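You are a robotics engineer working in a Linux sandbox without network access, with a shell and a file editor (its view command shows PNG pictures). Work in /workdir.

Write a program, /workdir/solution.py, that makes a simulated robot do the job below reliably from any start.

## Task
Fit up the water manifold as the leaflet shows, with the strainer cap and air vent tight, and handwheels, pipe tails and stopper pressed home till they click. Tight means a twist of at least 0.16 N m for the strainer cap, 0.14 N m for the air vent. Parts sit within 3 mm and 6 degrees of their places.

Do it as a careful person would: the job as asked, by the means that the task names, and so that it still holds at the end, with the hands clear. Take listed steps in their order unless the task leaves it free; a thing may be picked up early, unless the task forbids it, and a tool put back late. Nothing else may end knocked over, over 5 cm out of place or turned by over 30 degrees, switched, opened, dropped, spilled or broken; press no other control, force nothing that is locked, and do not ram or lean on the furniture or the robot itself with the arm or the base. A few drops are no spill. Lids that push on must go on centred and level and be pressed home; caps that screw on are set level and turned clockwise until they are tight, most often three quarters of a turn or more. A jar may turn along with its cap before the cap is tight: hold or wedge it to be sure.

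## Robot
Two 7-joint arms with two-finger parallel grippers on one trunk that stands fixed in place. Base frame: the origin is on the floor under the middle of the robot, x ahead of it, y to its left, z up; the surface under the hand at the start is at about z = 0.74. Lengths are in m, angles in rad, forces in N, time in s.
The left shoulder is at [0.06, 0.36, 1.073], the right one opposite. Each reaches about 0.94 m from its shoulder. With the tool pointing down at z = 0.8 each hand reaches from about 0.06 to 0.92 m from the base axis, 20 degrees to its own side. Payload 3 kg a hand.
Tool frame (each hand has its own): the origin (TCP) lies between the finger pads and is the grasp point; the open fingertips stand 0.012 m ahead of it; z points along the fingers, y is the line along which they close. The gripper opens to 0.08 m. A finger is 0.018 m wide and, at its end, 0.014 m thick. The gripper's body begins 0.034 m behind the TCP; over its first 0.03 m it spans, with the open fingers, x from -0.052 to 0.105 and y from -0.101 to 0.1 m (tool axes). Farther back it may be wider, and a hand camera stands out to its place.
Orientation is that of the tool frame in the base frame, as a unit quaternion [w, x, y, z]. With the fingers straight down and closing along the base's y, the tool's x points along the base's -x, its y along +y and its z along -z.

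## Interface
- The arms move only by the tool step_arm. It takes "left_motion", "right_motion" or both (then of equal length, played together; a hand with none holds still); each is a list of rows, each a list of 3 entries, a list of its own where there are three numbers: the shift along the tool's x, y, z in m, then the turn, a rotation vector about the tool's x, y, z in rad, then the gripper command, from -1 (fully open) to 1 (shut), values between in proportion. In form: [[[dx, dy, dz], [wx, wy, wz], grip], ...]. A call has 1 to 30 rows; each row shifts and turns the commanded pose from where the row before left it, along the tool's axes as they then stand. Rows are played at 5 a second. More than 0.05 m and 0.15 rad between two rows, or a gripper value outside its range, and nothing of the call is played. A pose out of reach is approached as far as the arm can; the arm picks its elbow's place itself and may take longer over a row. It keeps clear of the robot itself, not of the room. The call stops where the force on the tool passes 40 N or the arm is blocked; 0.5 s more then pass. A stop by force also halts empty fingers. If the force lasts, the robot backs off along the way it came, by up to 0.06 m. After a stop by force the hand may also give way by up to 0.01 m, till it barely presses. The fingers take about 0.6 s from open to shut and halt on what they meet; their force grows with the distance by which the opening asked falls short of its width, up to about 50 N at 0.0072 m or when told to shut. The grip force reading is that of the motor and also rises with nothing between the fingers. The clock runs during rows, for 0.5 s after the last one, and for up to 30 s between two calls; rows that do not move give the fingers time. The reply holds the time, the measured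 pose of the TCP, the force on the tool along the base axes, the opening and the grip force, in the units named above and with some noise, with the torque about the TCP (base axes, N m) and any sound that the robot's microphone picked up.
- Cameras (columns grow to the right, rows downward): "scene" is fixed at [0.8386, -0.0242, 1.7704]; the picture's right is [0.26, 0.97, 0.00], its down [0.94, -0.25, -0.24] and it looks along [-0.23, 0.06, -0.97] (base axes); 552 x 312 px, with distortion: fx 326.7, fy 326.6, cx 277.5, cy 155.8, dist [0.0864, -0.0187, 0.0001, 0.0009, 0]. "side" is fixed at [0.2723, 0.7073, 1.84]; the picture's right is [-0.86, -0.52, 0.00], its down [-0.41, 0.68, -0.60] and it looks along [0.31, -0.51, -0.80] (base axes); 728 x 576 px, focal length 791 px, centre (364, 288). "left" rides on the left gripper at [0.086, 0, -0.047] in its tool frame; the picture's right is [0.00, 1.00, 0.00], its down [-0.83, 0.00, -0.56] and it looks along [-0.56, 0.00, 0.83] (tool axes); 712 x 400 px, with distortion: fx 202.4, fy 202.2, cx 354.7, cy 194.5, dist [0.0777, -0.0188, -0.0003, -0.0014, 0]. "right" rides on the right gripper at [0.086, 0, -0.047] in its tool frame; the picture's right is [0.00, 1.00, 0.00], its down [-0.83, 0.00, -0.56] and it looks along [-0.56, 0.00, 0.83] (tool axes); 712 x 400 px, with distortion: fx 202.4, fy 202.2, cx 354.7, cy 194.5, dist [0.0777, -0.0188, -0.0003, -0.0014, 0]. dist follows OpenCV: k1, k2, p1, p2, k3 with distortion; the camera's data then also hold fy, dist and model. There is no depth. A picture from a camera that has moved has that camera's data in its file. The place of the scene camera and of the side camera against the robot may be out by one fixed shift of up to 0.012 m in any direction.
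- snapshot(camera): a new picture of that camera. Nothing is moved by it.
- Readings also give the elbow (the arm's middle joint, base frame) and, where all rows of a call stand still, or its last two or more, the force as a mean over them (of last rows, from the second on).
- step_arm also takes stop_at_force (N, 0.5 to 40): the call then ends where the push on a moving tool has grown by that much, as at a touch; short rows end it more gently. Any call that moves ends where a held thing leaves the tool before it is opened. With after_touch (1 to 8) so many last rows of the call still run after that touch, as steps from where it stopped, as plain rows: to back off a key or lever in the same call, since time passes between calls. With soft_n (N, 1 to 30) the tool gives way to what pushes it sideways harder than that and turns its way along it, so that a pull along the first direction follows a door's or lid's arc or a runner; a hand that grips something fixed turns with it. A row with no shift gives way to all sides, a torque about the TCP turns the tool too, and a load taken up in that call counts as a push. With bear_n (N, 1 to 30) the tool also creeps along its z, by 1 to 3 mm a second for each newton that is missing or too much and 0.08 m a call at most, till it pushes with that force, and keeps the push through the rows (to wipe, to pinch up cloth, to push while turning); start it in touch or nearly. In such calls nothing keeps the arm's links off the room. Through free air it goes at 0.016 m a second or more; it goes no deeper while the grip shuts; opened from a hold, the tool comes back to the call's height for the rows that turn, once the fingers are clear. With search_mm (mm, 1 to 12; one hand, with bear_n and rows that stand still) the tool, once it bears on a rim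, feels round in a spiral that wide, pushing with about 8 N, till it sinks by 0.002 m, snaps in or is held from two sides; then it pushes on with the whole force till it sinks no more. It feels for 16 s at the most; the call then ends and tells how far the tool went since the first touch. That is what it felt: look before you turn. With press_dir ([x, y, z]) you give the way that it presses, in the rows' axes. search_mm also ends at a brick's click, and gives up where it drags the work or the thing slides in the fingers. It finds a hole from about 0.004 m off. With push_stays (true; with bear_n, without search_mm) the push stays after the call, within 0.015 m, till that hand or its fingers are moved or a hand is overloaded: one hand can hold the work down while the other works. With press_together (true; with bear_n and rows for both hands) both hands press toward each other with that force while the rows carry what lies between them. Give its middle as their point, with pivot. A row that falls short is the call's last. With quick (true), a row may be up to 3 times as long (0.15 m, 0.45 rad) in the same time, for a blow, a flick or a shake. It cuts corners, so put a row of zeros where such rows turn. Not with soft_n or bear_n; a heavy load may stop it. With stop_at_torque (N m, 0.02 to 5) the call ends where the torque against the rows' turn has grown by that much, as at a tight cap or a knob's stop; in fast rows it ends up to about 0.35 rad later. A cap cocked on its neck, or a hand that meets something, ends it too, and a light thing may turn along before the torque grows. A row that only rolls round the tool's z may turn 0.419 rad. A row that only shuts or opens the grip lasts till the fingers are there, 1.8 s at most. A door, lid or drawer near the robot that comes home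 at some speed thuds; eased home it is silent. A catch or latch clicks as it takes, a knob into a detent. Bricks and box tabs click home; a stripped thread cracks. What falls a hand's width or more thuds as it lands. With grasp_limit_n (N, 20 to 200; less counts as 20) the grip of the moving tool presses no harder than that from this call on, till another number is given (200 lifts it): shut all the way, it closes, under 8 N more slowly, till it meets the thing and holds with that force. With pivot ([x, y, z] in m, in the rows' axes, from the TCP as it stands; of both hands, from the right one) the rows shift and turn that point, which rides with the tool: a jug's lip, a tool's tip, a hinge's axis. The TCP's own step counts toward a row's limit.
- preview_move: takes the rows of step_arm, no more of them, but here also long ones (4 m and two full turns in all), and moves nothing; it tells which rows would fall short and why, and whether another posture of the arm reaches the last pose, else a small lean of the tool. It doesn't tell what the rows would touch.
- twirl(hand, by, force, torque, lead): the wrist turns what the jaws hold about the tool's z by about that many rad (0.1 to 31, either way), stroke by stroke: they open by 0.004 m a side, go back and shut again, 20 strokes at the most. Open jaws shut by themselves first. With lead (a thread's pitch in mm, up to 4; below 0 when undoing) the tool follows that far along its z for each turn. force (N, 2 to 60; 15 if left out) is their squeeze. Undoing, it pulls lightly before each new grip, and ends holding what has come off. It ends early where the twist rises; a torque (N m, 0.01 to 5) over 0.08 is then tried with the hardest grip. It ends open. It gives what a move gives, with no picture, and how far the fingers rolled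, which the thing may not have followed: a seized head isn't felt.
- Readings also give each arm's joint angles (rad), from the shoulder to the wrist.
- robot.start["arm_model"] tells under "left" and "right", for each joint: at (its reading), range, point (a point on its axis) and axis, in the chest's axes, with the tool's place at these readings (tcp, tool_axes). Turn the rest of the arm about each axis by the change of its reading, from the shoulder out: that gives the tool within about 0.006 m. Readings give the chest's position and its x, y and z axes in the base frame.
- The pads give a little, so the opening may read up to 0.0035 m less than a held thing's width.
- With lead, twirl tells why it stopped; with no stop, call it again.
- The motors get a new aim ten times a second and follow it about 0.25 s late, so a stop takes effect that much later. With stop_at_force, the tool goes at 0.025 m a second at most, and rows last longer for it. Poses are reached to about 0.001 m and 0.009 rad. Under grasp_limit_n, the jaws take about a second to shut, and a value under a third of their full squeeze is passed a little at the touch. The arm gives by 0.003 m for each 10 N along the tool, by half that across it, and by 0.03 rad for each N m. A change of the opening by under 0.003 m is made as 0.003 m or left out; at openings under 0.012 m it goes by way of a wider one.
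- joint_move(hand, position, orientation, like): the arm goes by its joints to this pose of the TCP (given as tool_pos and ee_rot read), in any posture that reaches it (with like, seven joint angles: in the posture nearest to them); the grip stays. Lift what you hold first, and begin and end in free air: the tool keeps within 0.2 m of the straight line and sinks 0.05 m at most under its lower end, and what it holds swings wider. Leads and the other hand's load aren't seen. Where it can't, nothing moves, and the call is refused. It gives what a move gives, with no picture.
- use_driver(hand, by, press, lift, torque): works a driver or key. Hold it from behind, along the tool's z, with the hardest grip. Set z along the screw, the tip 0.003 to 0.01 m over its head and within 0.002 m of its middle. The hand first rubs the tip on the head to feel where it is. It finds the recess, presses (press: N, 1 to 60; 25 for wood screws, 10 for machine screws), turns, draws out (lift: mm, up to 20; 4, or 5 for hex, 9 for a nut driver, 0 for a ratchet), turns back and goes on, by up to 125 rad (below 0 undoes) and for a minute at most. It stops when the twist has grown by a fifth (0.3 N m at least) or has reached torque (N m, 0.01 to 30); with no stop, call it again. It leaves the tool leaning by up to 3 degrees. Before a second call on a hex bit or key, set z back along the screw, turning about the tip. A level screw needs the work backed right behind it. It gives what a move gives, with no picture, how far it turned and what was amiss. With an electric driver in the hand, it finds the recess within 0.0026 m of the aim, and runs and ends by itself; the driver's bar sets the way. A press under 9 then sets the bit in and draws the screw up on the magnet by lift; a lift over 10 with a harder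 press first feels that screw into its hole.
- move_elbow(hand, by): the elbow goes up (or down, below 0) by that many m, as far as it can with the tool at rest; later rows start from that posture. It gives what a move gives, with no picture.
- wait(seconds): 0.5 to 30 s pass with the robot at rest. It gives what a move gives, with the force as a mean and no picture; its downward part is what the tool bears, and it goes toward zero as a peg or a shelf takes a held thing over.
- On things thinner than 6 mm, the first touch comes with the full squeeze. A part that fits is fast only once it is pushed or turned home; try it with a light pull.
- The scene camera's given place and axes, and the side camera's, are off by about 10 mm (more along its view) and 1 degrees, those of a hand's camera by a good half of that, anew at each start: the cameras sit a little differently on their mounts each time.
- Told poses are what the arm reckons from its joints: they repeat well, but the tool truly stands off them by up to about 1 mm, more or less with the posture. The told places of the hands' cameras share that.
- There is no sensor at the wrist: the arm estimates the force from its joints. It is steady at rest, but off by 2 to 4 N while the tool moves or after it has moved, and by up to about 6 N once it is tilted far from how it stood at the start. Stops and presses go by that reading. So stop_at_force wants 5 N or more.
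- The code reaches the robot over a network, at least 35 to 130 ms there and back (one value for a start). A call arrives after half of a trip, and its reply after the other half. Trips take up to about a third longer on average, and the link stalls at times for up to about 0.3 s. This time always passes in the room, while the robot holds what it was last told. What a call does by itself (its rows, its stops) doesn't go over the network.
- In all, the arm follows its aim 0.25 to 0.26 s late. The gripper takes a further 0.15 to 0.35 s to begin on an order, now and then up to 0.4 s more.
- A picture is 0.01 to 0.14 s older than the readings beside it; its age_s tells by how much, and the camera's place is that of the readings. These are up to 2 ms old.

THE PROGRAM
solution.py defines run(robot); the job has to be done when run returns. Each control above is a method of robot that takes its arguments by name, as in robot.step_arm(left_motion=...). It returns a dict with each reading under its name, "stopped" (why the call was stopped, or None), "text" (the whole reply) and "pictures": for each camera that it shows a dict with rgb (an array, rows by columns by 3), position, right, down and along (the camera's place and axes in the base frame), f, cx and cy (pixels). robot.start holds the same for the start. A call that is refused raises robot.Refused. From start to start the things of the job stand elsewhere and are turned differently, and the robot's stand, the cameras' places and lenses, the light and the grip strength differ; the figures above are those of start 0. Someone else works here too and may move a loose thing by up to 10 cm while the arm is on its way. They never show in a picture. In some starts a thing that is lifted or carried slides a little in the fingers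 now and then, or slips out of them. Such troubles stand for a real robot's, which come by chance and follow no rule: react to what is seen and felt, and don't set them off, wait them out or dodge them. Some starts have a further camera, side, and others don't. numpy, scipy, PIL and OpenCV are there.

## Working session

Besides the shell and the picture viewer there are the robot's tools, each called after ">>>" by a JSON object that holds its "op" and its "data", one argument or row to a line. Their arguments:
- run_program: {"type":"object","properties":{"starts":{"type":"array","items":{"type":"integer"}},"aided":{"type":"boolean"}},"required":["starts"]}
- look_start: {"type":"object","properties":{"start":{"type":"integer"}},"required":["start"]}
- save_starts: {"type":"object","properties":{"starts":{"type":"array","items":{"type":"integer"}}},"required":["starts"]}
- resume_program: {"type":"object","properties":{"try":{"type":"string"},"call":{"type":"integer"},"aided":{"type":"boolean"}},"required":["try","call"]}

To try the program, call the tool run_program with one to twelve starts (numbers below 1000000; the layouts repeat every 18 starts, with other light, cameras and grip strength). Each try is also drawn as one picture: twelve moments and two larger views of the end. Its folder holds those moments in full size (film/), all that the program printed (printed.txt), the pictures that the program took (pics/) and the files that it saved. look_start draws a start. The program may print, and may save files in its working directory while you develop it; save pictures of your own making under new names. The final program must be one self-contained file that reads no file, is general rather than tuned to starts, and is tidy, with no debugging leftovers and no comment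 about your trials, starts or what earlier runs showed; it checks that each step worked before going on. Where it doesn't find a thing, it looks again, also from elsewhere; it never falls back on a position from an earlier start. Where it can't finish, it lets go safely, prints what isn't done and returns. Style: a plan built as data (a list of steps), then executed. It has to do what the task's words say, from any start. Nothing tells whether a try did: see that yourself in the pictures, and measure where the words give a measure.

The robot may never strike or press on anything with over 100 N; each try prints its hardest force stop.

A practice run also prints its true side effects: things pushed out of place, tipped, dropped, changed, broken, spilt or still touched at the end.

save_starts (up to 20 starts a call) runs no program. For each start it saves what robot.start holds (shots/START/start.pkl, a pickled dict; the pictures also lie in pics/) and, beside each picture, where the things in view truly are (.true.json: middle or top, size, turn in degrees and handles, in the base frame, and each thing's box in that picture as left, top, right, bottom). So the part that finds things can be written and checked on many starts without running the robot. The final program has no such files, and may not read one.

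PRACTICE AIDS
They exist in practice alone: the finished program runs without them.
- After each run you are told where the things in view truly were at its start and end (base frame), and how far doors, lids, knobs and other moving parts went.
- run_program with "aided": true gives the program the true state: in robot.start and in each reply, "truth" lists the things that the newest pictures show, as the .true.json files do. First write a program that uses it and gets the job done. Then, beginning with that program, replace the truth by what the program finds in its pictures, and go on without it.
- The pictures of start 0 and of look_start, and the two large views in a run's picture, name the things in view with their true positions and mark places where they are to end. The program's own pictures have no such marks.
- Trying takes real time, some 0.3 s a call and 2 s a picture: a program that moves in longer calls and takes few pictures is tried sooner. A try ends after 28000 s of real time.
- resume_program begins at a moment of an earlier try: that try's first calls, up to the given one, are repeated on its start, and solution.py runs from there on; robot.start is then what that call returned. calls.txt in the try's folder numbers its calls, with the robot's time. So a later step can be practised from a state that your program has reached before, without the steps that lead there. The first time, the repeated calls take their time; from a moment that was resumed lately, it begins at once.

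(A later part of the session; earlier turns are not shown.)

```bash
cd /workdir && cat src/d_things.py src/e_scene.py
```

```text
# ---------------------------------------------------------------- the things of the job

WHEEL = Turned([(0, 10.6, 12.5, 10.6, "own"), (12.5, 14.5, 13.5, 16, "own"), (13.5, 16, 24.5, 16, "own"), (24.5, 16, 27.3, 13, "own")],
               marks=[(27.3, 7, "white")], rims=[(0, 10.6), (0, 4.2), (13.5, 15.3), (27.3, 13), (27.3, 7)], lying=(22,), grip=23, give=2.5)
TAIL = Turned([(0, 7.5, 100, 7.5, "own")], rims=[(0, 7.5), (100, 7.5)], grip=80, give=28)
STOPPER = Turned([(0, 6.2, 1.5, 7.4, "own"), (1.5, 7.4, 26.5, 7.4, "own"), (26.5, 10.9, 39, 10.9, "own"), (39, 10.9, 41, 9, "own")],
                 rims=[(0, 6.2), (26.5, 10.9), (41, 9)], lying=(8.2, 0), grip=37, give=9)
STRAINER = Turned([(0, 10, 43, 10, "own"), (43, 10.5, 56, 10.5, "collar")], belts=[(43.5, 10.5, "grey", "collar")],
                  rims=[(0, 10), (4.7, 10), (43.5, 10.5), (56, 10.5)], grip=57, give=20)
CAP = Turned([(0, 18.6, 29, 19, "own"), (29, 19, 31, 16, "own")], marks=[(0, 14.3, "bore")], rims=[(0, 18.6), (0, 14.3), (29, 19)], grip=20, give=3)
VENT = Turned([(0, 9.5, 12, 9.5, "own"), (12, 12, 14.5, 14, "own"), (14.5, 14, 45, 14, "own"), (45, 14, 48, 11, "own"),
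               (48, 4.8, 56, 4.8, "red")], rims=[(0, 9.6), (1.2, 5.5), (14.2, 14), (56, 4.8)], grip=39, give=21)
CUP = Turned([(0, 14, 16, 14, "board")])
OUTLET = Turned([(0, 12.5, 16, 12.5, "brass")])
BOARD_TOP = TABLE + 8 * MM
BOARD_SIDE = 0.24
CUPS = np.array([(0, -70, 8), (0, -5, 8), (0, 60, 8), (-80, 60, 8)]) * MM

# The manifold, in its own axes: x from the pot to the vent, y from the outlets to the bar, z from the table.
PLATE = np.array([(155, 85, 8), (-155, 85, 8), (-155, -85, 8), (155, -85, 8)]) * MM
POT = np.array([-120, 35, 64]) * MM
STUD = np.array([125, 35, 63]) * MM
SPINDLES = [np.array([x, 35, 72.5]) * MM for x in (-68, -20, 28, 76)]
OUTLETS = [np.array([x, -35, 64.5]) * MM for x in (-68, -20, 28, 76)]


def rod(start, end, radius):
    """Points on the skin of a round bar; all in mm."""
    start, way = np.array(start) * MM, np.subtract(end, start) * MM
    solid = Turned([(0, radius, np.linalg.norm(way) / MM, radius, "brass")])
    return start + solid.skin @ frame(way, np.array([0.6, 0.7, 0.1])).T


def manifold_skin():
    rods = [((-157, 35, 32), (-130, 35, 32), 11), ((-130, 35, 32), (140, 35, 32), 15), ((-120, 35, 15), (-120, 35, 55), 17),
            ((-120, 35, 55), (-120, 35, 64), 14), ((125, 35, 45), (125, 35, 53), 11), ((125, 35, 53), (125, 35, 63), 4.7),
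            ((-100, 5, 10), (-100, 65, 10), 7), ((100, 5, 10), (100, 65, 10), 7)]
    for x in (-68, -20, 28, 76):
        rods += [((x, 35, 45), (x, 35, 53.5), 11.5), ((x, 35, 53.5), (x, 35, 60.5), 7.7), ((x, 35, 60.5), (x, 35, 72.5), 3.9),
                 ((x, -35, 32), (x, 25, 32), 10), ((x, -35, 21), (x, -35, 64.5), 12.5)]
    return np.vstack([rod(*each) for each in rods])


MANIFOLD_SKIN = manifold_skin()
LEAFLET = np.array([(-96.5, 210, 1), (-96.5, -210, 1), (96.5, -210, 265), (96.5, 210, 265)]) * MM


def manifold_probes(eye):
    probes = outline_probes(PLATE, "neutral", eye)
    for outlet in OUTLETS:
        if unit(eye - outlet)[2] > 0.4:
            probes += ring_probes(outlet, 11.5 * MM, "neutral", eye) + ring_probes(outlet, 7.8 * MM, "neutral", eye, outward=-1)
    return probes


@dataclass
class Pose:
    place: np.ndarray
    axes: np.ndarray

    def __matmul__(self, other):
        if isinstance(other, Pose):
            return Pose(self.place + self.axes @ other.place, self.axes @ other.axes)
        return self.place + other @ self.axes.T

    def inverse(self):
        return Pose(-self.place @ self.axes, self.axes.T)

    def shifted(self, by):
        return Pose(self.place + by, self.axes)

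    @property
    def axis(self):
        return self.axes[:, 2]


def standing(place):
    return Pose(np.array(place, float), np.eye(3))


def along(place, axis):
    return Pose(np.array(place, float), frame(axis, np.array([0.53, 0.67, 0.52]) if abs(axis[2]) > 0.9 else UP))


@dataclass(eq=False)
class Part:
    """A loose part. Its pose has the origin in the middle of its foot and z along its axis.

    unsure: its ends look alike and it has lain on its side, so it may be the wrong way up.
    """
    name: str
    shape: Turned
    colour: str
    pose: Pose = None
    fitted: bool = False
    unsure: bool = False

    def probes(self, eye):
        return self.shape.silhouette(eye, self.colour) + self.shape.markings(eye)

    def edges(self, eye):
        return self.shape.silhouette(eye, self.colour) + self.shape.creases(eye)

    def middle(self, pose=None):
        return (pose or self.pose) @ (UP * self.shape.length / 2)

    def upended(self, pose):
        return pose @ Pose(UP * self.shape.length, np.diag([1.0, -1.0, -1.0]))


def likeness(part, pose, views, shifts=np.zeros((1, 3))):
    """How well the part, at this pose and each shift of it, explains the pictures: about 1 if it is there."""
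    outline, marks = np.zeros((2, 2, len(shifts)))
    for view in views:
        eye = pose.inverse() @ view.place
        weight = (0.2 / max(np.linalg.norm(eye), 0.15)) ** 2
        outline += weight * agreement(view, part.shape.silhouette(eye, part.colour).moved(pose.place, pose.axes), shifts)
        marks += weight * agreement(view, part.shape.markings(eye).moved(pose.place, pose.axes), shifts)
    return outline[0] / (outline[1] + 4) + 0.2 * (2 * marks[0] - marks[1]) / (marks[1] + 4)


def match(part, pose, views):
    """The likeness together with how sharp the part's edges are, which still tells in deep shade."""
    edges = [sharpness(view, part.edges(pose.inverse() @ view.place).moved(pose.place, pose.axes), np.zeros((1, 3))) for view in views]
    return likeness(part, pose, views)[0] + np.mean(edges)


def slid_hold(part, hold, view):
    """How the part sits in the fingers of the view's own hand, if that clearly differs from this hold; else None."""
    tool, options = Pose(view.tool_place, view.tool_axes), []
    shifts = grid(np.arange(-6, 7) * MM, [0.0], np.arange(-6, 30) * MM).reshape(-1, 3)
    downhill = unit(-UP @ tool.axes * [1, 0, 1])
    unlikely = 14 * np.linalg.norm(shifts - 0.8 * np.maximum(shifts @ downhill, 0)[:, None] * downhill, axis=1)
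    for lean in np.radians(np.arange(-20, 21, 2)):
        leaning = Pose(np.zeros(3), turn([0, lean, 0])) @ hold
        pose, moves = tool @ leaning, shifts @ tool.axes.T
        eye = pose.inverse() @ view.place
        edges, outline = (probes.moved(pose.place, pose.axes) for probes in (part.edges(eye), part.shape.silhouette(eye, part.colour)))
        flanks = abs(edges.normals @ tool.axes[:, 1]) > 0.9
        found, sought = agreement(view, outline[abs(outline.normals @ tool.axes[:, 1]) < 0.9], moves)
        score = 0.35 * sharpness(view, edges[flanks], moves) + 0.65 * sharpness(view, edges[~flanks], moves)
        score += 0.15 * found / (sought + 10) - unlikely - 0.25 * abs(lean)
        score += 0.04 * (abs(lean) < 0.01) * (abs(shifts).max(1) < 1.5 * MM)
        options.append((score.max(), abs(lean), shifts[score.argmax()], leaning))
    _, lean, shift, leaning = max(options, key=lambda option: option[0])
    return leaning.shifted(shift) if lean > 0.01 or abs(shift).max() > 1.5 * MM else None


def rise_in_seat(part, seat, sunk, views):
    """How far the part stands above its seat, into which it sinks by so much; None if it is not seen there."""
    rises, scores = np.arange(0, sunk, 2 * MM)[:, None] * UP, 0
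    for view in views:
        eye = seat.inverse() @ view.place
        outline, edges = (probes[probes.points[:, 2] > sunk + 4 * MM].moved(seat.place, seat.axes) for probes in (part.probes(eye), part.edges(eye)))
        found, sought = agreement(view, outline, rises)
        scores = scores + found / (sought + 4) + sharpness(view, edges[abs(edges.normals[:, 2]) > 0.15], rises) - 5 * rises[:, 2]
    seen = Pose(*refine(views, part.probes, seat.place + rises[scores.argmax()], seat.axes, freedom((0.5, 0.5, 4), (1, 1, 0))))
    return (seen.place - seat.place)[2] if likeness(part, seen, views)[0] > 0.15 else None


def best_views(views, point, count):
    """The nearest views that show this point."""
    showing = [view for view in views if view.free[view.cells(view.project(point))]]
    return sorted(showing, key=lambda view: np.linalg.norm(view.place - point))[:count]


def evidence(views, points):
    """How likely each colour is at these points, as a mean over the views that show them."""
    total, count = np.zeros((len(COLOURS),) + points.shape[:-1], np.float32), np.full(points.shape[:-1], 0.02, np.float32)
    for view in views:
        cells = view.cells(view.project(points))
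        weight = view.free[cells] * (0.25 / np.maximum(np.linalg.norm(points - view.place, axis=-1), 0.25)) ** 3
        total += view.shades[(slice(None),) + cells] * (weight / 255)
        count += weight
    return dict(zip(COLOURS, total / count))


CELL = 4 * MM
FLOOR_PLAN = grid(np.arange(0.3, 1.1, CELL), np.arange(-0.9, 0.8, CELL), [0.0])[:, :, 0]


def plan_cells(points):
    return np.round((np.asarray(points)[..., 1::-1] - FLOOR_PLAN[0, 0, 1::-1]) / CELL).astype(np.int32)


def spots_of(score):
    """By how much a score over the floor plan stands out from its surroundings."""
    return np.maximum(score - cv2.GaussianBlur(score, (0, 0), 6), 0)


def peaks(score, count, apart):
    """The best places of a score over the floor plan, no two nearer than so many cells."""
    score, found = score.copy(), []
    for _ in range(count):
        _, best, _, (column, row) = cv2.minMaxLoc(score)
        found.append((best, FLOOR_PLAN[row, column]))
        cv2.circle(score, (column, row), apart, -9, -1)
    return found


def stencil(points, weights, angle):
    """A filter over the floor plan with these weights at these points, turned by the angle."""
    reach = int(np.linalg.norm(points[:, :2], axis=1).max() / CELL) + 1
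    cells = np.round(points @ turn(UP * angle).T / CELL).astype(int) + reach
    kernel = np.zeros((2 * reach + 1,) * 2, np.float32)
    np.add.at(kernel, (cells[:, 0], cells[:, 1]), weights)
    return kernel


def search_plan(layers, angles):
    """The level pose at which most evidence lies under the weights; layers are (evidence, points, weights)."""
    best = (-9, None)
    for angle in angles:
        score = sum(cv2.filter2D(seen, -1, stencil(points, weights, angle), borderType=cv2.BORDER_CONSTANT) for seen, points, weights in layers)
        (top, place), = peaks(score, 1, 1)
        best = max(best, (top, Pose(place + TABLE * UP, turn(UP * angle))), key=lambda each: each[0])
    return best


def slab(half_x, half_y, rim):
    """Points over a rectangle and a rim round it, weighted so that the rim counts against."""
    points = grid(np.arange(-half_x - rim, half_x + rim, 3 * MM), np.arange(-half_y - rim, half_y + rim, 3 * MM), [0.0]).reshape(-1, 3)
    inside = (abs(points[:, 0]) < half_x) & (abs(points[:, 1]) < half_y)
    return points, np.where(inside, 1 / inside.sum(), -0.7 / (~inside).sum())


def fit_score(views, probes_from, pose):
    total = sum(agreement(view, probes_from(pose.inverse() @ view.place).moved(pose.place, pose.axes), np.zeros((1, 3)))[:, 0] for view in views)
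    return total[0] / (total[1] + 10)


def manifold_fits(view, pose):
    """Whether the view bears this pose out, on every side of the plate that it shows."""
    edge = outline_probes(PLATE, "neutral", pose.inverse() @ view.place)
    sides = [edge[sign * edge.points[:, k] > PLATE[0, k] - MM].moved(pose.place, pose.axes) for k in (0, 1) for sign in (1, -1)]
    found, sought = np.hstack([agreement(view, side, np.zeros((1, 3))) for side in sides])
    return fit_score([view], manifold_probes, pose) > 0.44 and min((found + 4) / (sought + 5)) > 0.3


def find_manifold(views):
    metal = MANIFOLD_SKIN[abs(MANIFOLD_SKIN[:, 2] - 44 * MM) < 4 * MM]
    gaps = grid(np.array([-92, -44, 4, 52, 100]) * MM, np.arange(-40, 10, 5) * MM, [0.0]).reshape(-1, 3)
    gaps = np.vstack([gaps, grid(np.arange(-100, 140, 5) * MM, [68 * MM], [0.0]).reshape(-1, 3)])
    weights = np.r_[np.full(len(metal), 1 / len(metal)), np.full(len(gaps), -0.7 / len(gaps))]
    high, low = evidence(views, FLOOR_PLAN + (TABLE + 0.04) * UP), evidence(views, FLOOR_PLAN + BOARD_TOP * UP)
    layers = [(high["brass"] + high["bore"], np.vstack([metal, gaps]), weights),
              (low["white"] + low["brass"] + low["black"], *slab(0.155, 0.085, 0.012))]
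    _, pose = search_plan(layers, np.radians(np.arange(0, 360, 3)))
    return Pose(*refine(best_views(views, pose.place, 8), manifold_probes, pose.place, pose.axes,
                        freedom((10, 10, 0.5), (0, 0, 5)), reaches=(8, 5, 3, 2)))


def find_boards(views):
    green = evidence(views, FLOOR_PLAN + BOARD_TOP * UP)["board"]
    corners = np.array([(1, 1, 0), (-1, 1, 0), (-1, -1, 0), (1, -1, 0)]) * BOARD_SIDE / 2 + (BOARD_TOP - TABLE - 2 * MM) * UP
    boards = []
    for _ in range(2):
        score, pose = search_plan([(green, *slab(BOARD_SIDE / 2, BOARD_SIDE / 2, 0.012))], np.radians(np.arange(-45, 45, 3)))
        if score > 0.35:
            boards.append(Pose(*refine(best_views(views, pose.place, 6), lambda eye: outline_probes(corners, "board", eye),
                                       pose.place, pose.axes, freedom((10, 10, 0), (0, 0, 5)))))
            cv2.fillConvexPoly(green, plan_cells(pose @ corners), 0)
    return boards


def find_leaflet(views):
    """The leaflet leans back from a foot that faces the robot, with bare table before it and beside it."""
    seen = evidence(views, FLOOR_PLAN + TABLE * UP)
    points = grid(np.arange(-0.1125, -0.07, 3 * MM), np.arange(-0.24, 0.24, 3 * MM), [0.0]).reshape(-1, 3)
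    inside = (points[:, 0] > LEAFLET[0, 0]) & (abs(points[:, 1]) < LEAFLET[0, 1])
    layers = [(seen["white"] * (FLOOR_PLAN[..., 0] > 0.6), points, inside / inside.sum()), (seen["wood"], points, ~inside / np.sum(~inside))]
    _, pose = search_plan(layers, np.radians(np.arange(-20, 21, 2)))
    return Pose(*refine(views, lambda eye: outline_probes(LEAFLET, "white", eye), pose.place, pose.axes, freedom((10, 10, 0), (0, 0, 3))))


# ---------------------------------------------------------------- what is known about the table

FOUND = 0.58


def within(pose, half_x, half_y, points):
    local = pose.inverse() @ points
    return (abs(local[..., 0]) < half_x) & (abs(local[..., 1]) < half_y)


def heap(covered):
    """Points on a dome over the cloth that covers these cells of the floor plan."""
    outline = np.zeros(covered.shape, np.uint8)
    cells = cv2.findNonZero(cv2.morphologyEx(np.uint8(covered), cv2.MORPH_OPEN, np.ones((7, 7), np.uint8)))
    if cells is not None:
        middle = cells[np.linalg.norm(cells - np.median(cells, 0), axis=-1).argmin()]
        cv2.fillConvexPoly(outline, cv2.convexHull(cells[np.linalg.norm(cells - middle, axis=-1) < 0.25 / CELL]), 1)
    top = np.minimum(2 * CELL * cv2.distanceTransform(outline, cv2.DIST_L2, 5), 0.15)[::2, ::2]
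    return np.vstack([FLOOR_PLAN[::2, ::2][(top > height) & (top < height + 0.03)] + (TABLE + height) * UP
                      for height in np.arange(0.004, 0.15, 0.012)])


class Scene:
    def __init__(self, parts):
        self.parts = parts
        self.manifold = self.leaflet = None
        self.boards = []
        self.table = np.zeros(FLOOR_PLAN.shape[:2], np.uint8)
        self.cups = self.cloth = np.zeros((0, 3))

    def read(self, views):
        """Finds the table, the large things on it and all loose parts."""
        self.move_manifold(find_manifold(views))
        self.boards, self.leaflet = find_boards(views), find_leaflet(views)
        seen = evidence(views, FLOOR_PLAN + TABLE * UP)
        bare = cv2.morphologyEx(np.uint8(seen["wood"] + seen["board"] > 0.7), cv2.MORPH_OPEN, np.ones((5, 5), np.uint8))
        _, labels = cv2.connectedComponents(cv2.dilate(bare, np.ones((3, 3), np.uint8)))
        largest = bare & (labels == np.bincount(labels[bare > 0]).argmax())
        cv2.fillConvexPoly(self.table, cv2.convexHull(cv2.findNonZero(largest)), 1)
        self.cloth = heap(seen["red"] > 0.5)
        self.find(self.loose(), views)
        self.place_cups()

    def move_manifold(self, seen):
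        """Takes the manifold's new place, level on the table, and moves what is fitted to it along."""
        new = Pose(seen.place * [1, 1, 0] + TABLE * UP, frame(UP, seen.axes[:, 0]))
        for part in self.parts:
            if part.fitted:
                part.pose = new @ self.manifold.inverse() @ part.pose
        self.manifold = new

    def place_cups(self):
        """The cups are on the board that the tails stand on; their feet tell which way round it lies."""
        feet = [part.pose.place for part in self.loose() if part.shape is TAIL and part.pose and part.pose.axis[2] > 0.9]
        known = np.array(feet + list(self.cups))
        ways = [board @ Pose(np.zeros(3), turn(UP * k * math.pi / 2)) @ CUPS for board in self.boards for k in range(4)]
        if len(known) and ways:
            self.cups = max(ways, key=lambda cups: np.exp(-np.linalg.norm(known[:, None] - cups, axis=2).min(1) / 0.02).sum())

    def obstacles(self, without=None, dent=0.0):
        """Points on everything that stands up from the table; the cloth may be dented by so much."""
        sheet = grid(np.linspace(0, 1, 24), np.linspace(0, 1, 30)).reshape(-1, 2) @ (LEAFLET[[3, 1]] - LEAFLET[0]) + LEAFLET[0]
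        clouds = [self.manifold @ MANIFOLD_SKIN, self.leaflet @ sheet, self.cloth - dent * UP] + [cup + CUP.skin for cup in self.cups]
        return np.vstack(clouds + [part.pose @ part.shape.skin for part in self.parts if part.pose and part is not without])

    def free_spots(self):
        """Spots of flat table or board, well inside the table, and how much room there is round each."""
        blocked = cv2.erode(self.table, np.ones((13, 13), np.uint8))
        columns, rows = np.clip(plan_cells(self.obstacles()), 0, np.array(blocked.shape[::-1]) - 1).T
        blocked[rows, columns] = 0
        blocked[within(self.manifold, *PLATE[0, :2] - 0.02, FLOOR_PLAN)] = 0
        room = cv2.distanceTransform(blocked, cv2.DIST_L2, 5) * CELL
        raised = np.uint8(self.ground(FLOOR_PLAN) > TABLE)
        flat = cv2.distanceTransform(1 - cv2.morphologyEx(raised, cv2.MORPH_GRADIENT, np.ones((3, 3), np.uint8)), cv2.DIST_L2, 5) * CELL
        good, room = ((flat > 0.024) & (room > 0.03))[::3, ::3], np.minimum(room, 1.5 * flat)
        spots = FLOOR_PLAN[::3, ::3][good]
        return spots + self.ground(spots)[:, None] * UP, room[::3, ::3][good]

    def loose(self):
        return [part for part in self.parts if not part.fitted]

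    def ground(self, points, margin=0.0):
        """The height of whatever flat thing lies under these points, or within the margin beside them."""
        raised = within(self.manifold, *PLATE[0, :2] + margin, points)
        for board in self.boards:
            raised |= within(board, BOARD_SIDE / 2 + margin, BOARD_SIDE / 2 + margin, points)
        return np.where(raised, BOARD_TOP, TABLE)

    def rest_poses(self, shape, spot):
        """The ways in which a shape can rest with its middle over this spot."""
        axes = [UP] if shape is TAIL else [UP, -UP]
        for rise in shape.lying:
            axes += [level(angle) * math.cos(rise) + UP * math.sin(rise) for angle in np.arange(8 if shape is TAIL else 16) * math.pi / 8]
        return [along((spot - axis * shape.length / 2) * [1, 1, 0] + UP * (self.ground(spot) + shape.lowest(axis[2])), axis) for axis in axes]

    def settle(self, part, pose, views, reaches=(5, 3, 2)):
        """The pose near this one that fits the pictures best."""
        if abs(pose.axis[2]) < 0.97:
            pivot = UP * part.shape.length / 2
            return Pose(*refine(views, part.probes, pose.place, pose.axes, freedom((5, 5, 3), (6, 6, 15)), reaches, pivot))
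        pivot = UP * part.shape.length * (pose.axis[2] < 0)
        for steps in (reaches[:-1], reaches[-2:]):
            pose = pose.shifted(UP * (self.ground(pose @ pivot) - (pose @ pivot)[2]))
            pose = Pose(*refine(views, part.probes, pose.place, pose.axes, freedom((5, 5, 0.2), (0, 0, 0)), steps, pivot))
        return pose

    def candidates(self, part, views, layers, area):
        shifts = grid(np.arange(-9, 10, 3) * MM, np.arange(-9, 10, 3) * MM, [0.0]).reshape(-1, 3)
        if part.shape is STRAINER:
            collar = cv2.dilate(cv2.GaussianBlur(layers[0]["white"], (0, 0), 1), np.ones((13, 13), np.uint8))
            mesh = spots_of(layers[0]["grey"])
            scores = [np.sqrt(spots_of(layers[2]["white"]) * spots_of(layers[1]["grey"])), mesh * collar, mesh]
        else:
            scores = [layers[0][part.colour], layers[2 if part.shape is TAIL else 1][part.colour]]
        seeds = []
        for score in scores:
            for strength, spot in peaks(cv2.GaussianBlur(score * area, (0, 0), 1.3), 4, 6):
                if strength > 0.2 and all(np.linalg.norm(spot - seed) > 9 * MM for seed in seeds):
                    seeds.append(spot)
        rough = []
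        for spot in seeds:
            near = best_views(views, spot + (TABLE + 0.02) * UP, 5)
            for pose in self.rest_poses(part.shape, spot):
                score = likeness(part, pose, near[:4], shifts)
                rough.append((score.max(), pose.shifted(shifts[score.argmax()]), near))
        for _, pose, near in sorted(rough, key=lambda each: -each[0])[:8]:
            pose = self.settle(part, pose, near)
            yield match(part, pose, near), part, pose

    def find(self, parts, views, area=True):
        """Looks for these parts anywhere on the table; the best matches take their places first."""
        layers = [evidence(views, FLOOR_PLAN + (TABLE + height) * UP) for height in (0.014, 0.026, 0.058)]
        taken = self.table * 0
        for cell in plan_cells(self.manifold @ MANIFOLD_SKIN):
            cv2.circle(taken, tuple(int(k) for k in cell), 1, 1, -1)
        area = area & (self.table > taken) & ~within(self.leaflet, -LEAFLET[0, 0], LEAFLET[0, 1], FLOOR_PLAN)
        options = [option for part in parts for option in self.candidates(part, views, layers, area)]
        before = {part: part.pose for part in parts}
        for part in parts:
            part.pose = None
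        for score, part, pose in sorted(options, key=lambda each: -each[0]):
            if score > FOUND and part.pose is None and all(
                    other.pose is None or np.linalg.norm(other.middle() - part.middle(pose)) > 14 * MM for other in self.parts):
                reversed_ends = part.unsure and before[part] and before[part].axis @ pose.axis < -0.5
                part.pose = part.upended(pose) if reversed_ends else pose


def make_parts():
    parts = [Part("strainer", STRAINER, "grey"), Part("strainer cap", CAP, "brass"), Part("air vent", VENT, "brass"),
             Part("stopper", STOPPER, "black")]
    parts += [Part(f"{colour} handwheel", WHEEL, colour) for colour in ("blue", "green", "yellow", "black")]
    return parts + [Part(f"{colour} pipe tail", TAIL, colour) for colour in ("blue", "green", "yellow")]
```

```bash
cd /workdir && cat src/f_arm.py; sed -n 1,200p src/g_job.py
```

```text
# ---------------------------------------------------------------- the arms

UPPER_ARM, FOREARM, FOREARM_KINK, WRIST_OFFSET, HAND_LENGTH = 0.3266, 0.3928, 0.2117, 0.088, 0.207
FULL_STRETCH = 0.716
ROLL_RANGE = (-3.35, 1.8)
HAND = [((-0.021, -0.103, -0.105), (0.021, 0.103, -0.034)), ((-0.054, -0.02, -0.085), (0, 0.02, -0.042)),
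        ((0, -0.018, -0.1), (0.112, 0.018, -0.044)), ((-0.047, -0.047, -0.3), (0.047, 0.047, -0.1)),
        ((-0.08, -0.08, -0.155), (0, 0.08, -0.105))]


def hand_boxes(opening):
    return np.array(finger_boxes(opening) + HAND)


def box_points(boxes, spacing=1.0):
    return np.vstack([grid(*(np.linspace(a, b, 2 + int((b - a) / spacing)) for a, b in zip(*box))).reshape(-1, 3) for box in boxes])


def gap(boxes, points):
    """The least distance from the points to the boxes; below zero if one lies inside."""
    near = points[np.all((points > boxes[:, 0].min(0) - 0.03) & (points < boxes[:, 1].max(0) + 0.03), axis=1)]
    return np.maximum(boxes[:, :1] - near, near - boxes[:, 1:]).max(2).min(initial=0.03)


def angle_between(first, second):
    return float(np.linalg.norm(turn_vector(first.axes.T @ second.axes)))


def straight(start, end, stride=0.03):
    """Poses, a row apart, on the straight line to a pose that is turned little from the start."""
    spin = turn_vector(start.axes.T @ end.axes)
    count = 1 + int(max(np.linalg.norm(end.place - start.place) / stride, np.linalg.norm(spin) / 0.145))
    return [Pose(start.place + share * (end.place - start.place), start.axes @ turn(share * spin)) for share in np.arange(1, count + 1) / count]


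def joined(poses):
    """The poses after the first, with further ones wherever two lie more than a row apart."""
    return [pose for start, end in zip(poses, poses[1:]) for pose in straight(start, end, 0.048)]


def too_straight(line, bend):
    """Whether the wrist is so straight that it might flip over; only a stretched arm may come close to that."""
    return bend < np.interp(np.linalg.norm(line), (0.68, 0.705), (0.4, 0.2))


class Arm:
    """One arm. Tool poses are kept in the frame of its own camera's reports."""

    def __init__(self, rig, hand):
        self.rig, self.hand, self.side = rig, hand, SIDE[hand]
        start = rig.reply
        self.shoulder = np.array(start["chest position"]) + start["arm_model"][hand]["point"][0]
        self.first_posture = list(self.reading("joint angles"))
        self.camera = Camera()
        self.offset = np.zeros(3)
        self.grip = 1 - self.opening / 0.04
        self.held = self.hold = self.width = None

    def reading(self, name):
        return self.rig.reply[f"{self.hand}_{name}"]

    @property
    def opening(self):
        return min(0.08, max(0.0, float(self.reading("opening"))))

    @property
    def pose(self):
        w, x, y, z = self.reading("ee_rot")
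        return Pose(np.array(self.reading("tool_pos")) + self.offset, Rotation.from_quat([x, y, z, w]).as_matrix())

    def posture(self, place, way):
        """With the elbow up and the fingers along way: shoulder to wrist, the wrist's bend, and the tool's x at no roll."""
        hub = place - HAND_LENGTH * way
        forearm = unit(hub - self.shoulder)
        for _ in range(4):
            back = unit(way * (forearm @ way) - forearm)
            line = hub + WRIST_OFFSET * back - self.shoulder
            stretch = math.sqrt(line @ line)
            dip = math.acos(min(1, (stretch ** 2 + FOREARM ** 2 - UPPER_ARM ** 2) / (2 * stretch * FOREARM))) + FOREARM_KINK
            forearm = math.cos(dip) * line / stretch - math.sin(dip) * unit(UP - line * line[2] / stretch ** 2)
        return line, math.acos(np.clip(forearm @ way, -1, 1)), back

    def roll(self, pose, back=None, near=sum(ROLL_RANGE) / 2):
        back = self.posture(pose.place, pose.axis)[2] if back is None else back
        angle = self.side * math.atan2(back @ pose.axes[:, 1], back @ pose.axes[:, 0])
        return (angle - near + math.pi) % (2 * math.pi) - math.pi + near

    def strain(self, pose):
        """0 for a pose that the arm takes with ease, more near its limits, infinite beyond them."""
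        line, bend, back = self.posture(pose.place, pose.axis)
        stretch, roll = np.linalg.norm(line), self.roll(pose, back)
        spare = min(roll - ROLL_RANGE[0], ROLL_RANGE[1] - roll)
        if not 0.3 < stretch < FULL_STRETCH or spare < 0 or bend > 2.5 or too_straight(line, bend):
            return math.inf
        return (max(0, stretch - 0.675) / 0.025) ** 2 + max(0, 0.5 - spare) + 5 * max(0, 0.6 - bend)

    def wrist_clears(self, pose, obstacles):
        over = obstacles - (self.shoulder + self.posture(pose.place, pose.axis)[0])
        return not np.any((over[:, 2] > -0.075) & (np.hypot(over[:, 0], over[:, 1]) < 0.14))

    def eased(self, pose):
        """The nearest pose at which the wrist is not straight and the arm not overstretched."""
        while too_straight(*self.posture(pose.place, pose.axis)[:2]) and pose.axis[2] > -0.999:
            pose = Pose(pose.place, turn(0.02 * unit(np.cross(UP, pose.axis))) @ pose.axes)
        line = self.posture(pose.place, pose.axis)[0]
        return pose.shifted(-unit(line) * max(0.0, np.linalg.norm(line) - FULL_STRETCH))

    def path(self, start, end, stride=0.04):
        """Poses from start to end, a row apart, along which the last joint turns evenly and stays in its range."""
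        rolls = self.roll(start, near=self.reading("joint angles")[6]), self.roll(end)
        swing = np.cross(start.axis, end.axis)
        swing = unit(swing) * math.atan2(np.linalg.norm(swing), start.axis @ end.axis)
        count = 1 + int(max(np.linalg.norm(end.place - start.place) / stride, abs(rolls[1] - rolls[0]) / 0.11, np.linalg.norm(swing) / 0.11))
        poses = []
        for share in np.arange(1, count) / count:
            pose = self.eased(Pose(start.place + share * (end.place - start.place), turn(share * swing) @ start.axes))
            back = self.posture(pose.place, pose.axis)[2]
            poses.append(Pose(pose.place, frame(pose.axis, turn(-self.side * pose.axis * np.interp(share, (0, 1), rolls)) @ back)))
        return joined([start] + poses + [end])

    def mend_posture(self):
        """Raises the elbow; if the wrist has flipped over, it goes by the joints to an upright pose high above the table."""
        angles = self.reading("joint angles")
        if abs(angles[4]) < 2.3 and angles[5] > 0:
            self.rig.call("move_elbow", hand=self.hand, by=0.3)
            return
        for _ in range(12):
            if self.pose.place[2] < 0.94:
                self.shift(0.04 * UP)
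        above = self.eased(Pose(self.pose.place * [1, 1, 0] + 1.1 * UP, tool_axes(0))).place
        self.rig.call("joint_move", hand=self.hand, position=above.tolist(), orientation=[0, 0, 1, 0], like=self.first_posture)

    def step(self, rows, **options):
        reply = self.rig.call("step_arm", **{f"{self.hand}_motion": [[list(map(float, shift)), list(map(float, spin)), self.grip]
                                                                     for shift, spin in rows]}, **options)
        self.check_grip()
        return reply

    def check_grip(self):
        if self.held and self.opening < self.width - 8 * MM:
            part, self.held = self.held, None
            part.pose = None
            raise Trouble(f"the {part.name} is no longer between the fingers")

    def play(self, poses, **options):
        """Goes through the poses; tells why it stopped short, or None."""
        rows = [((b.place - a.place) @ a.axes, turn_vector(a.axes.T @ b.axes)) for a, b in zip([self.pose] + poses, poses)]
        rows.append((np.zeros(3), np.zeros(3)))
        for first in range(0, len(rows), 30):
            stopped = self.step(rows[first:first + 30], **options)["stopped"]
            if stopped:
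                return stopped
        return None

    def line(self, end, stride=0.03, **options):
        return self.play(straight(self.pose, end, stride), **options)

    def shift(self, by, **options):
        return self.line(self.pose.shifted(by), **options)

    def rest(self, rows=2, **options):
        return self.step([(np.zeros(3), np.zeros(3))] * rows, **options)

    def open(self, width):
        self.held = None
        self.grip = float(np.clip(1 - width / 0.04, -1, 1))
        self.rest(1)

    def shut(self, width):
        """Shuts the fingers; tells whether they met something of about this width."""
        self.grip = 1.0
        self.rest(1)
        return -4.5 * MM < self.opening - width < 2.5 * MM

    def look(self):
        view = View(self.rig.robot.snapshot(camera=self.hand)["pictures"][self.hand], self.camera, self.opening)
        self.offset = view.tool_place - self.reading("tool_pos")
        return view


class Rig:
    """The robot, its latest readings, and whether something has clicked home and not popped out since."""

    def __init__(self, robot):
        self.robot, self.reply, self.clicked = robot, robot.start, False

    def call(self, control, **arguments):
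        try:
            self.reply = getattr(self.robot, control)(**arguments)
        except self.robot.Refused as refusal:
            raise Trouble(f"{control} was refused: {refusal}") from None
        heard = " ".join(line for line in self.reply["text"].splitlines() if line.startswith("heard"))
        for sound in re.findall("snap|click|pop", heard):
            self.clicked = sound != "pop"
        return self.reply


# ---------------------------------------------------------------- the plan

@dataclass(frozen=True)
class Step:
    """Fit a part to a seat, whose mouth is given in the manifold's axes.

    means: "lower", "screw" or "press". entered, home: how far its foot lies under the mouth
    once it has found the seat, and at the end. twist: what counts as tight.
    """
    part: str
    mouth: np.ndarray
    means: str
    entered: float
    home: float
    twist: float = 0.0


def leaflet_plan():
    """The leaflet's pictures in their order; within a picture the order of the steps is free."""
    colours = ("blue", "green", "yellow", "black")
    plugs = [f"{colour} pipe tail" for colour in colours[:3]] + ["stopper"]
    return [
        [Step("strainer", POT, "lower", 40 * MM, 40 * MM)],
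        [Step("strainer cap", POT, "screw", 3 * MM, 8 * MM, twist=0.16), Step("air vent", STUD, "screw", 4 * MM, 10 * MM, twist=0.14)],
        [Step(f"{colour} handwheel", spindle, "press", 9 * MM, 10.5 * MM) for colour, spindle in zip(colours, SPINDLES)],
        [Step(plugs[k], OUTLETS[k], "press", 19 * MM, 20.5 * MM) for k in (0, 1, 3, 2)],
    ]


# Where the left hand looks from (x, y, z, yaw, pitch); the right hand mirrors them.
SURVEY = [(0.55, 0.42, 0.95, 0, -30), (0.70, 0.42, 0.95, 0, -5), (0.68, 0.32, 0.95, 70, -20), (0.68, 0.22, 0.95, -80, -15),
          (0.68, 0.06, 0.95, 0, 0), (0.55, 0.10, 0.95, -40, -25), (0.55, 0.20, 0.93, 60, 10)]
SECOND_SURVEY = [(0.50, 0.30, 0.95, -70, -20), (0.78, 0.40, 0.96, -20, 0), (0.72, 0.45, 0.95, 90, -10), (0.72, 0.15, 0.96, -140, -10),
                 (0.60, 0.0, 0.95, 30, -15)]
PARK = (0.45, 0.50, 1.05, 0, 0)
HOVER = 0.06
SLIDE = 0.016
YAWS = range(0, 360, 10)
EASY = 4
SEATED = 3.5 * MM
SETBACKS = 6


# ---------------------------------------------------------------- choosing grips

@dataclass
class Grip:
    cost: float
    arm: Arm
    tool: Pose
    width: float
    opening: float


def cheapest(options):
    return min((option for option in options if option.cost < math.inf), key=lambda option: option.cost, default=None)


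def pinch(shape, hold):
    """The width at which the pads meet a part that sits so in the tool, or None if they would meet it badly."""
    if abs(hold.axis[1]) > 0.9:
        return shape.length
    heights = np.arange(0.5 * MM, shape.length, MM)
    local = hold @ (heights[:, None] * UP)
    radii = shape.radii(heights)[(abs(local[:, 0]) < 9 * MM) & (local[:, 2] > -8 * MM) & (local[:, 2] < 11 * MM)]
    if np.sum(radii > radii.max(initial=0) - 0.6 * MM) < 6:
        return None
    return 2 * radii.max() if gap(hand_boxes(2 * radii.max() + 2 * MM), hold @ shape.skin - 1.2 * MM * UP) > -0.6 * MM else None


def tilt_of(axis):
    return math.degrees(math.acos(np.clip(axis[2], -1, 1)))


def heading(axis):
    return math.degrees(math.atan2(axis[1], axis[0]))


def upright(pose):
    return pose.axis[2] > 0.95


def lying(pose):
    return abs(pose.axis[2]) < 0.9


class Planner:
    """Works out where the tools can go, given what is known about the table."""

    def __init__(self, scene, arms):
        self.scene, self.arms = scene, arms

    def headroom(self, tool, opening):
        corners = tool @ box_points(hand_boxes(opening))
        return np.min(corners[:, 2] - self.scene.ground(corners, 4 * MM))

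    @staticmethod
    def grip(arm, tool, width, obstacles):
        """The arm's grip of this width at this pose, with the opening that suits the room there; it costs more the harder it is."""
        strain = arm.strain(tool) + arm.strain(tool.shifted(HOVER * UP)) / 4
        strain += 0.1 * angle_between(arm.pose, tool) + 0.3 * np.linalg.norm(arm.pose.place - tool.place)
        best = Grip(math.inf, arm, tool, width, width)
        if strain == math.inf or not arm.wrist_clears(tool, obstacles):
            return best
        local = tool.inverse() @ obstacles
        for spare in (8 * MM, 5 * MM, 3 * MM):
            opening = min(0.08, width + 2 * spare)
            clear = min(gap(hand_boxes(opening), local), gap(hand_boxes(width), local))
            if clear > MM:
                best = cheapest([best, Grip(strain + 2 * MM / min(clear, spare) + MM / clear, arm, tool, width, opening)])
            if clear > 8 * MM:
                break
        return best

    def grips(self, part, heights, pitches, yaws=YAWS, shallow=0.0, obstacles=None):
        """Grips whose fingers close across the part at these heights."""
        obstacles = self.scene.obstacles(part) if obstacles is None else obstacles
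        obstacles = obstacles[np.linalg.norm(obstacles - part.middle(), axis=1) < 0.38]
        for height, pitch in itertools.product(heights, pitches):
            point, width = part.pose @ (UP * height), None
            for yaw in yaws:
                axes = tool_axes(yaw, pitch)
                if not lying(part.pose):
                    axes = turn(np.cross(UP, part.pose.axis * np.sign(part.pose.axis[2]))) @ axes
                back = max(shallow, (1.5 * MM - self.headroom(Pose(point, axes), 2 * part.shape.radius + 0.01)) / -axes[2, 2])
                tool = Pose(point - back * axes[:, 2], axes)
                if width is None or back > shallow:
                    width = pinch(part.shape, tool.inverse() @ part.pose)
                for arm in self.arms if width and back < 9 * MM else ():
                    grip = self.grip(arm, tool, width, obstacles)
                    if grip.cost < math.inf:
                        yield replace(grip, cost=grip.cost + abs(pitch) / 20 + back / (6 * MM))

    def placing(self, arm, part, hold, width, target):
        """The best grip for putting the part, held so, at the upright target."""
        obstacles = self.scene.obstacles(part)
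        obstacles = obstacles[np.linalg.norm(obstacles - target.place, axis=1) < 0.38]
        tools = [target @ Pose(np.zeros(3), turn(UP * angle)) @ hold.inverse() for angle in np.radians(YAWS)]
        return cheapest(self.grip(arm, tool, width, obstacles) for tool in tools if self.headroom(tool, width + 0.01) > 0.5 * MM)

    def seat(self, step):
        return standing(self.scene.manifold @ (step.mouth - UP * step.home))

    def fitting_grip(self, part, step):
        """A grip with which one arm can take the standing part and fit it, too."""
        best = {}
        for pitch in (0,) if step.means == "screw" else (0, 10, 20, 30):
            for grip in self.grips(part, [part.shape.grip], [pitch]):
                best[grip.arm, pitch] = min(best.get((grip.arm, pitch), grip), grip, key=lambda each: each.cost)
        options = []
        for grip in best.values():
            placing = self.placing(grip.arm, part, grip.tool.inverse() @ part.pose, grip.width, self.seat(step))
            if placing:
                options.append(replace(grip, cost=grip.cost + placing.cost))
        return cheapest(options)

    def fitting_cost(self, arm, part, step):
        """How well this arm could fit the part if it stood within easy reach."""
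        costs = [math.inf]
        for pitch in (0,) if step.means == "screw" else (0, 10, 20, 30):
            hold = Pose(UP * part.shape.grip, tool_axes(0, pitch)).inverse()
            placing = self.placing(arm, part, hold, 2 * part.shape.radius, self.seat(step))
            costs += [placing.cost + pitch / 20] if placing else []
        return min(costs)

    def giving_grip(self, part):
        """A grip near the foot that leaves the top to the other hand."""
        if not lying(part.pose):
            return cheapest(self.grips(part, [part.shape.give - 3.5 * MM], [0]))
        yaw, pitch = heading(part.pose.axis), 90 - tilt_of(part.pose.axis)
        return cheapest(self.grips(part, [part.shape.give, part.shape.give - 4 * MM], [pitch, pitch + 10, pitch + 20], [yaw]))

    def plain_grip(self, part, obstacles=None):
        """A grip that will move the part: steep and deep if that is easy, else leaning further, or with the fingertips only."""
        shape, yaw, options = part.shape, heading(part.pose.axis), []
        for pitches, shallow in ((0, 10, 20), 0), ((-50, -40, -30, -20, -10, 30, 40, 50), 0), (range(-50, 51, 5), 7 * MM):
            if lying(part.pose):
                options += self.grips(part, np.linspace(4 * MM, shape.length - 4 * MM, 7), pitches, [yaw, yaw + 180], shallow, obstacles)
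                ends = self.grips(part, [shape.length / 2] if shape.length < 0.065 else [], pitches, [yaw + 90, yaw - 90], shallow, obstacles)
                options += [replace(grip, cost=grip.cost + 2) for grip in ends]
            else:
                heights = [shape.grip, shape.grip + 3 * MM] if upright(part.pose) else shape.give + np.array([-6.5, -3.5, 6]) * MM
                options += self.grips(part, heights, pitches, YAWS, shallow, obstacles)
            if any(grip.cost < EASY for grip in options):
                break
        return cheapest(options)

    def skew_grips(self, part, obstacles):
        """Grips that stand askew over a lying part, which swings into line as the fingers shut."""
        for height, skew in itertools.product(np.linspace(0.25, 0.75, 4) * part.shape.length, np.radians((20, -20, 35, -35))):
            point = part.pose @ (UP * height)
            swung = replace(part, pose=Pose(point, turn(UP * skew)) @ part.pose.shifted(-point))
            yaw = heading(swung.pose.axis)
            for grip in self.grips(swung, [height], range(-40, 51, 10), [yaw, yaw + 180], 2 * MM, obstacles):
                wide = self.grip(grip.arm, grip.tool, grip.width / math.cos(skew) + 0.02 * abs(math.tan(skew)), obstacles)
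                if gap(hand_boxes(wide.opening), grip.tool.inverse() @ part.pose @ part.shape.skin) > 1.5 * MM:
                    yield replace(grip, cost=grip.cost + wide.cost + 4 * abs(skew), opening=wide.opening)
```

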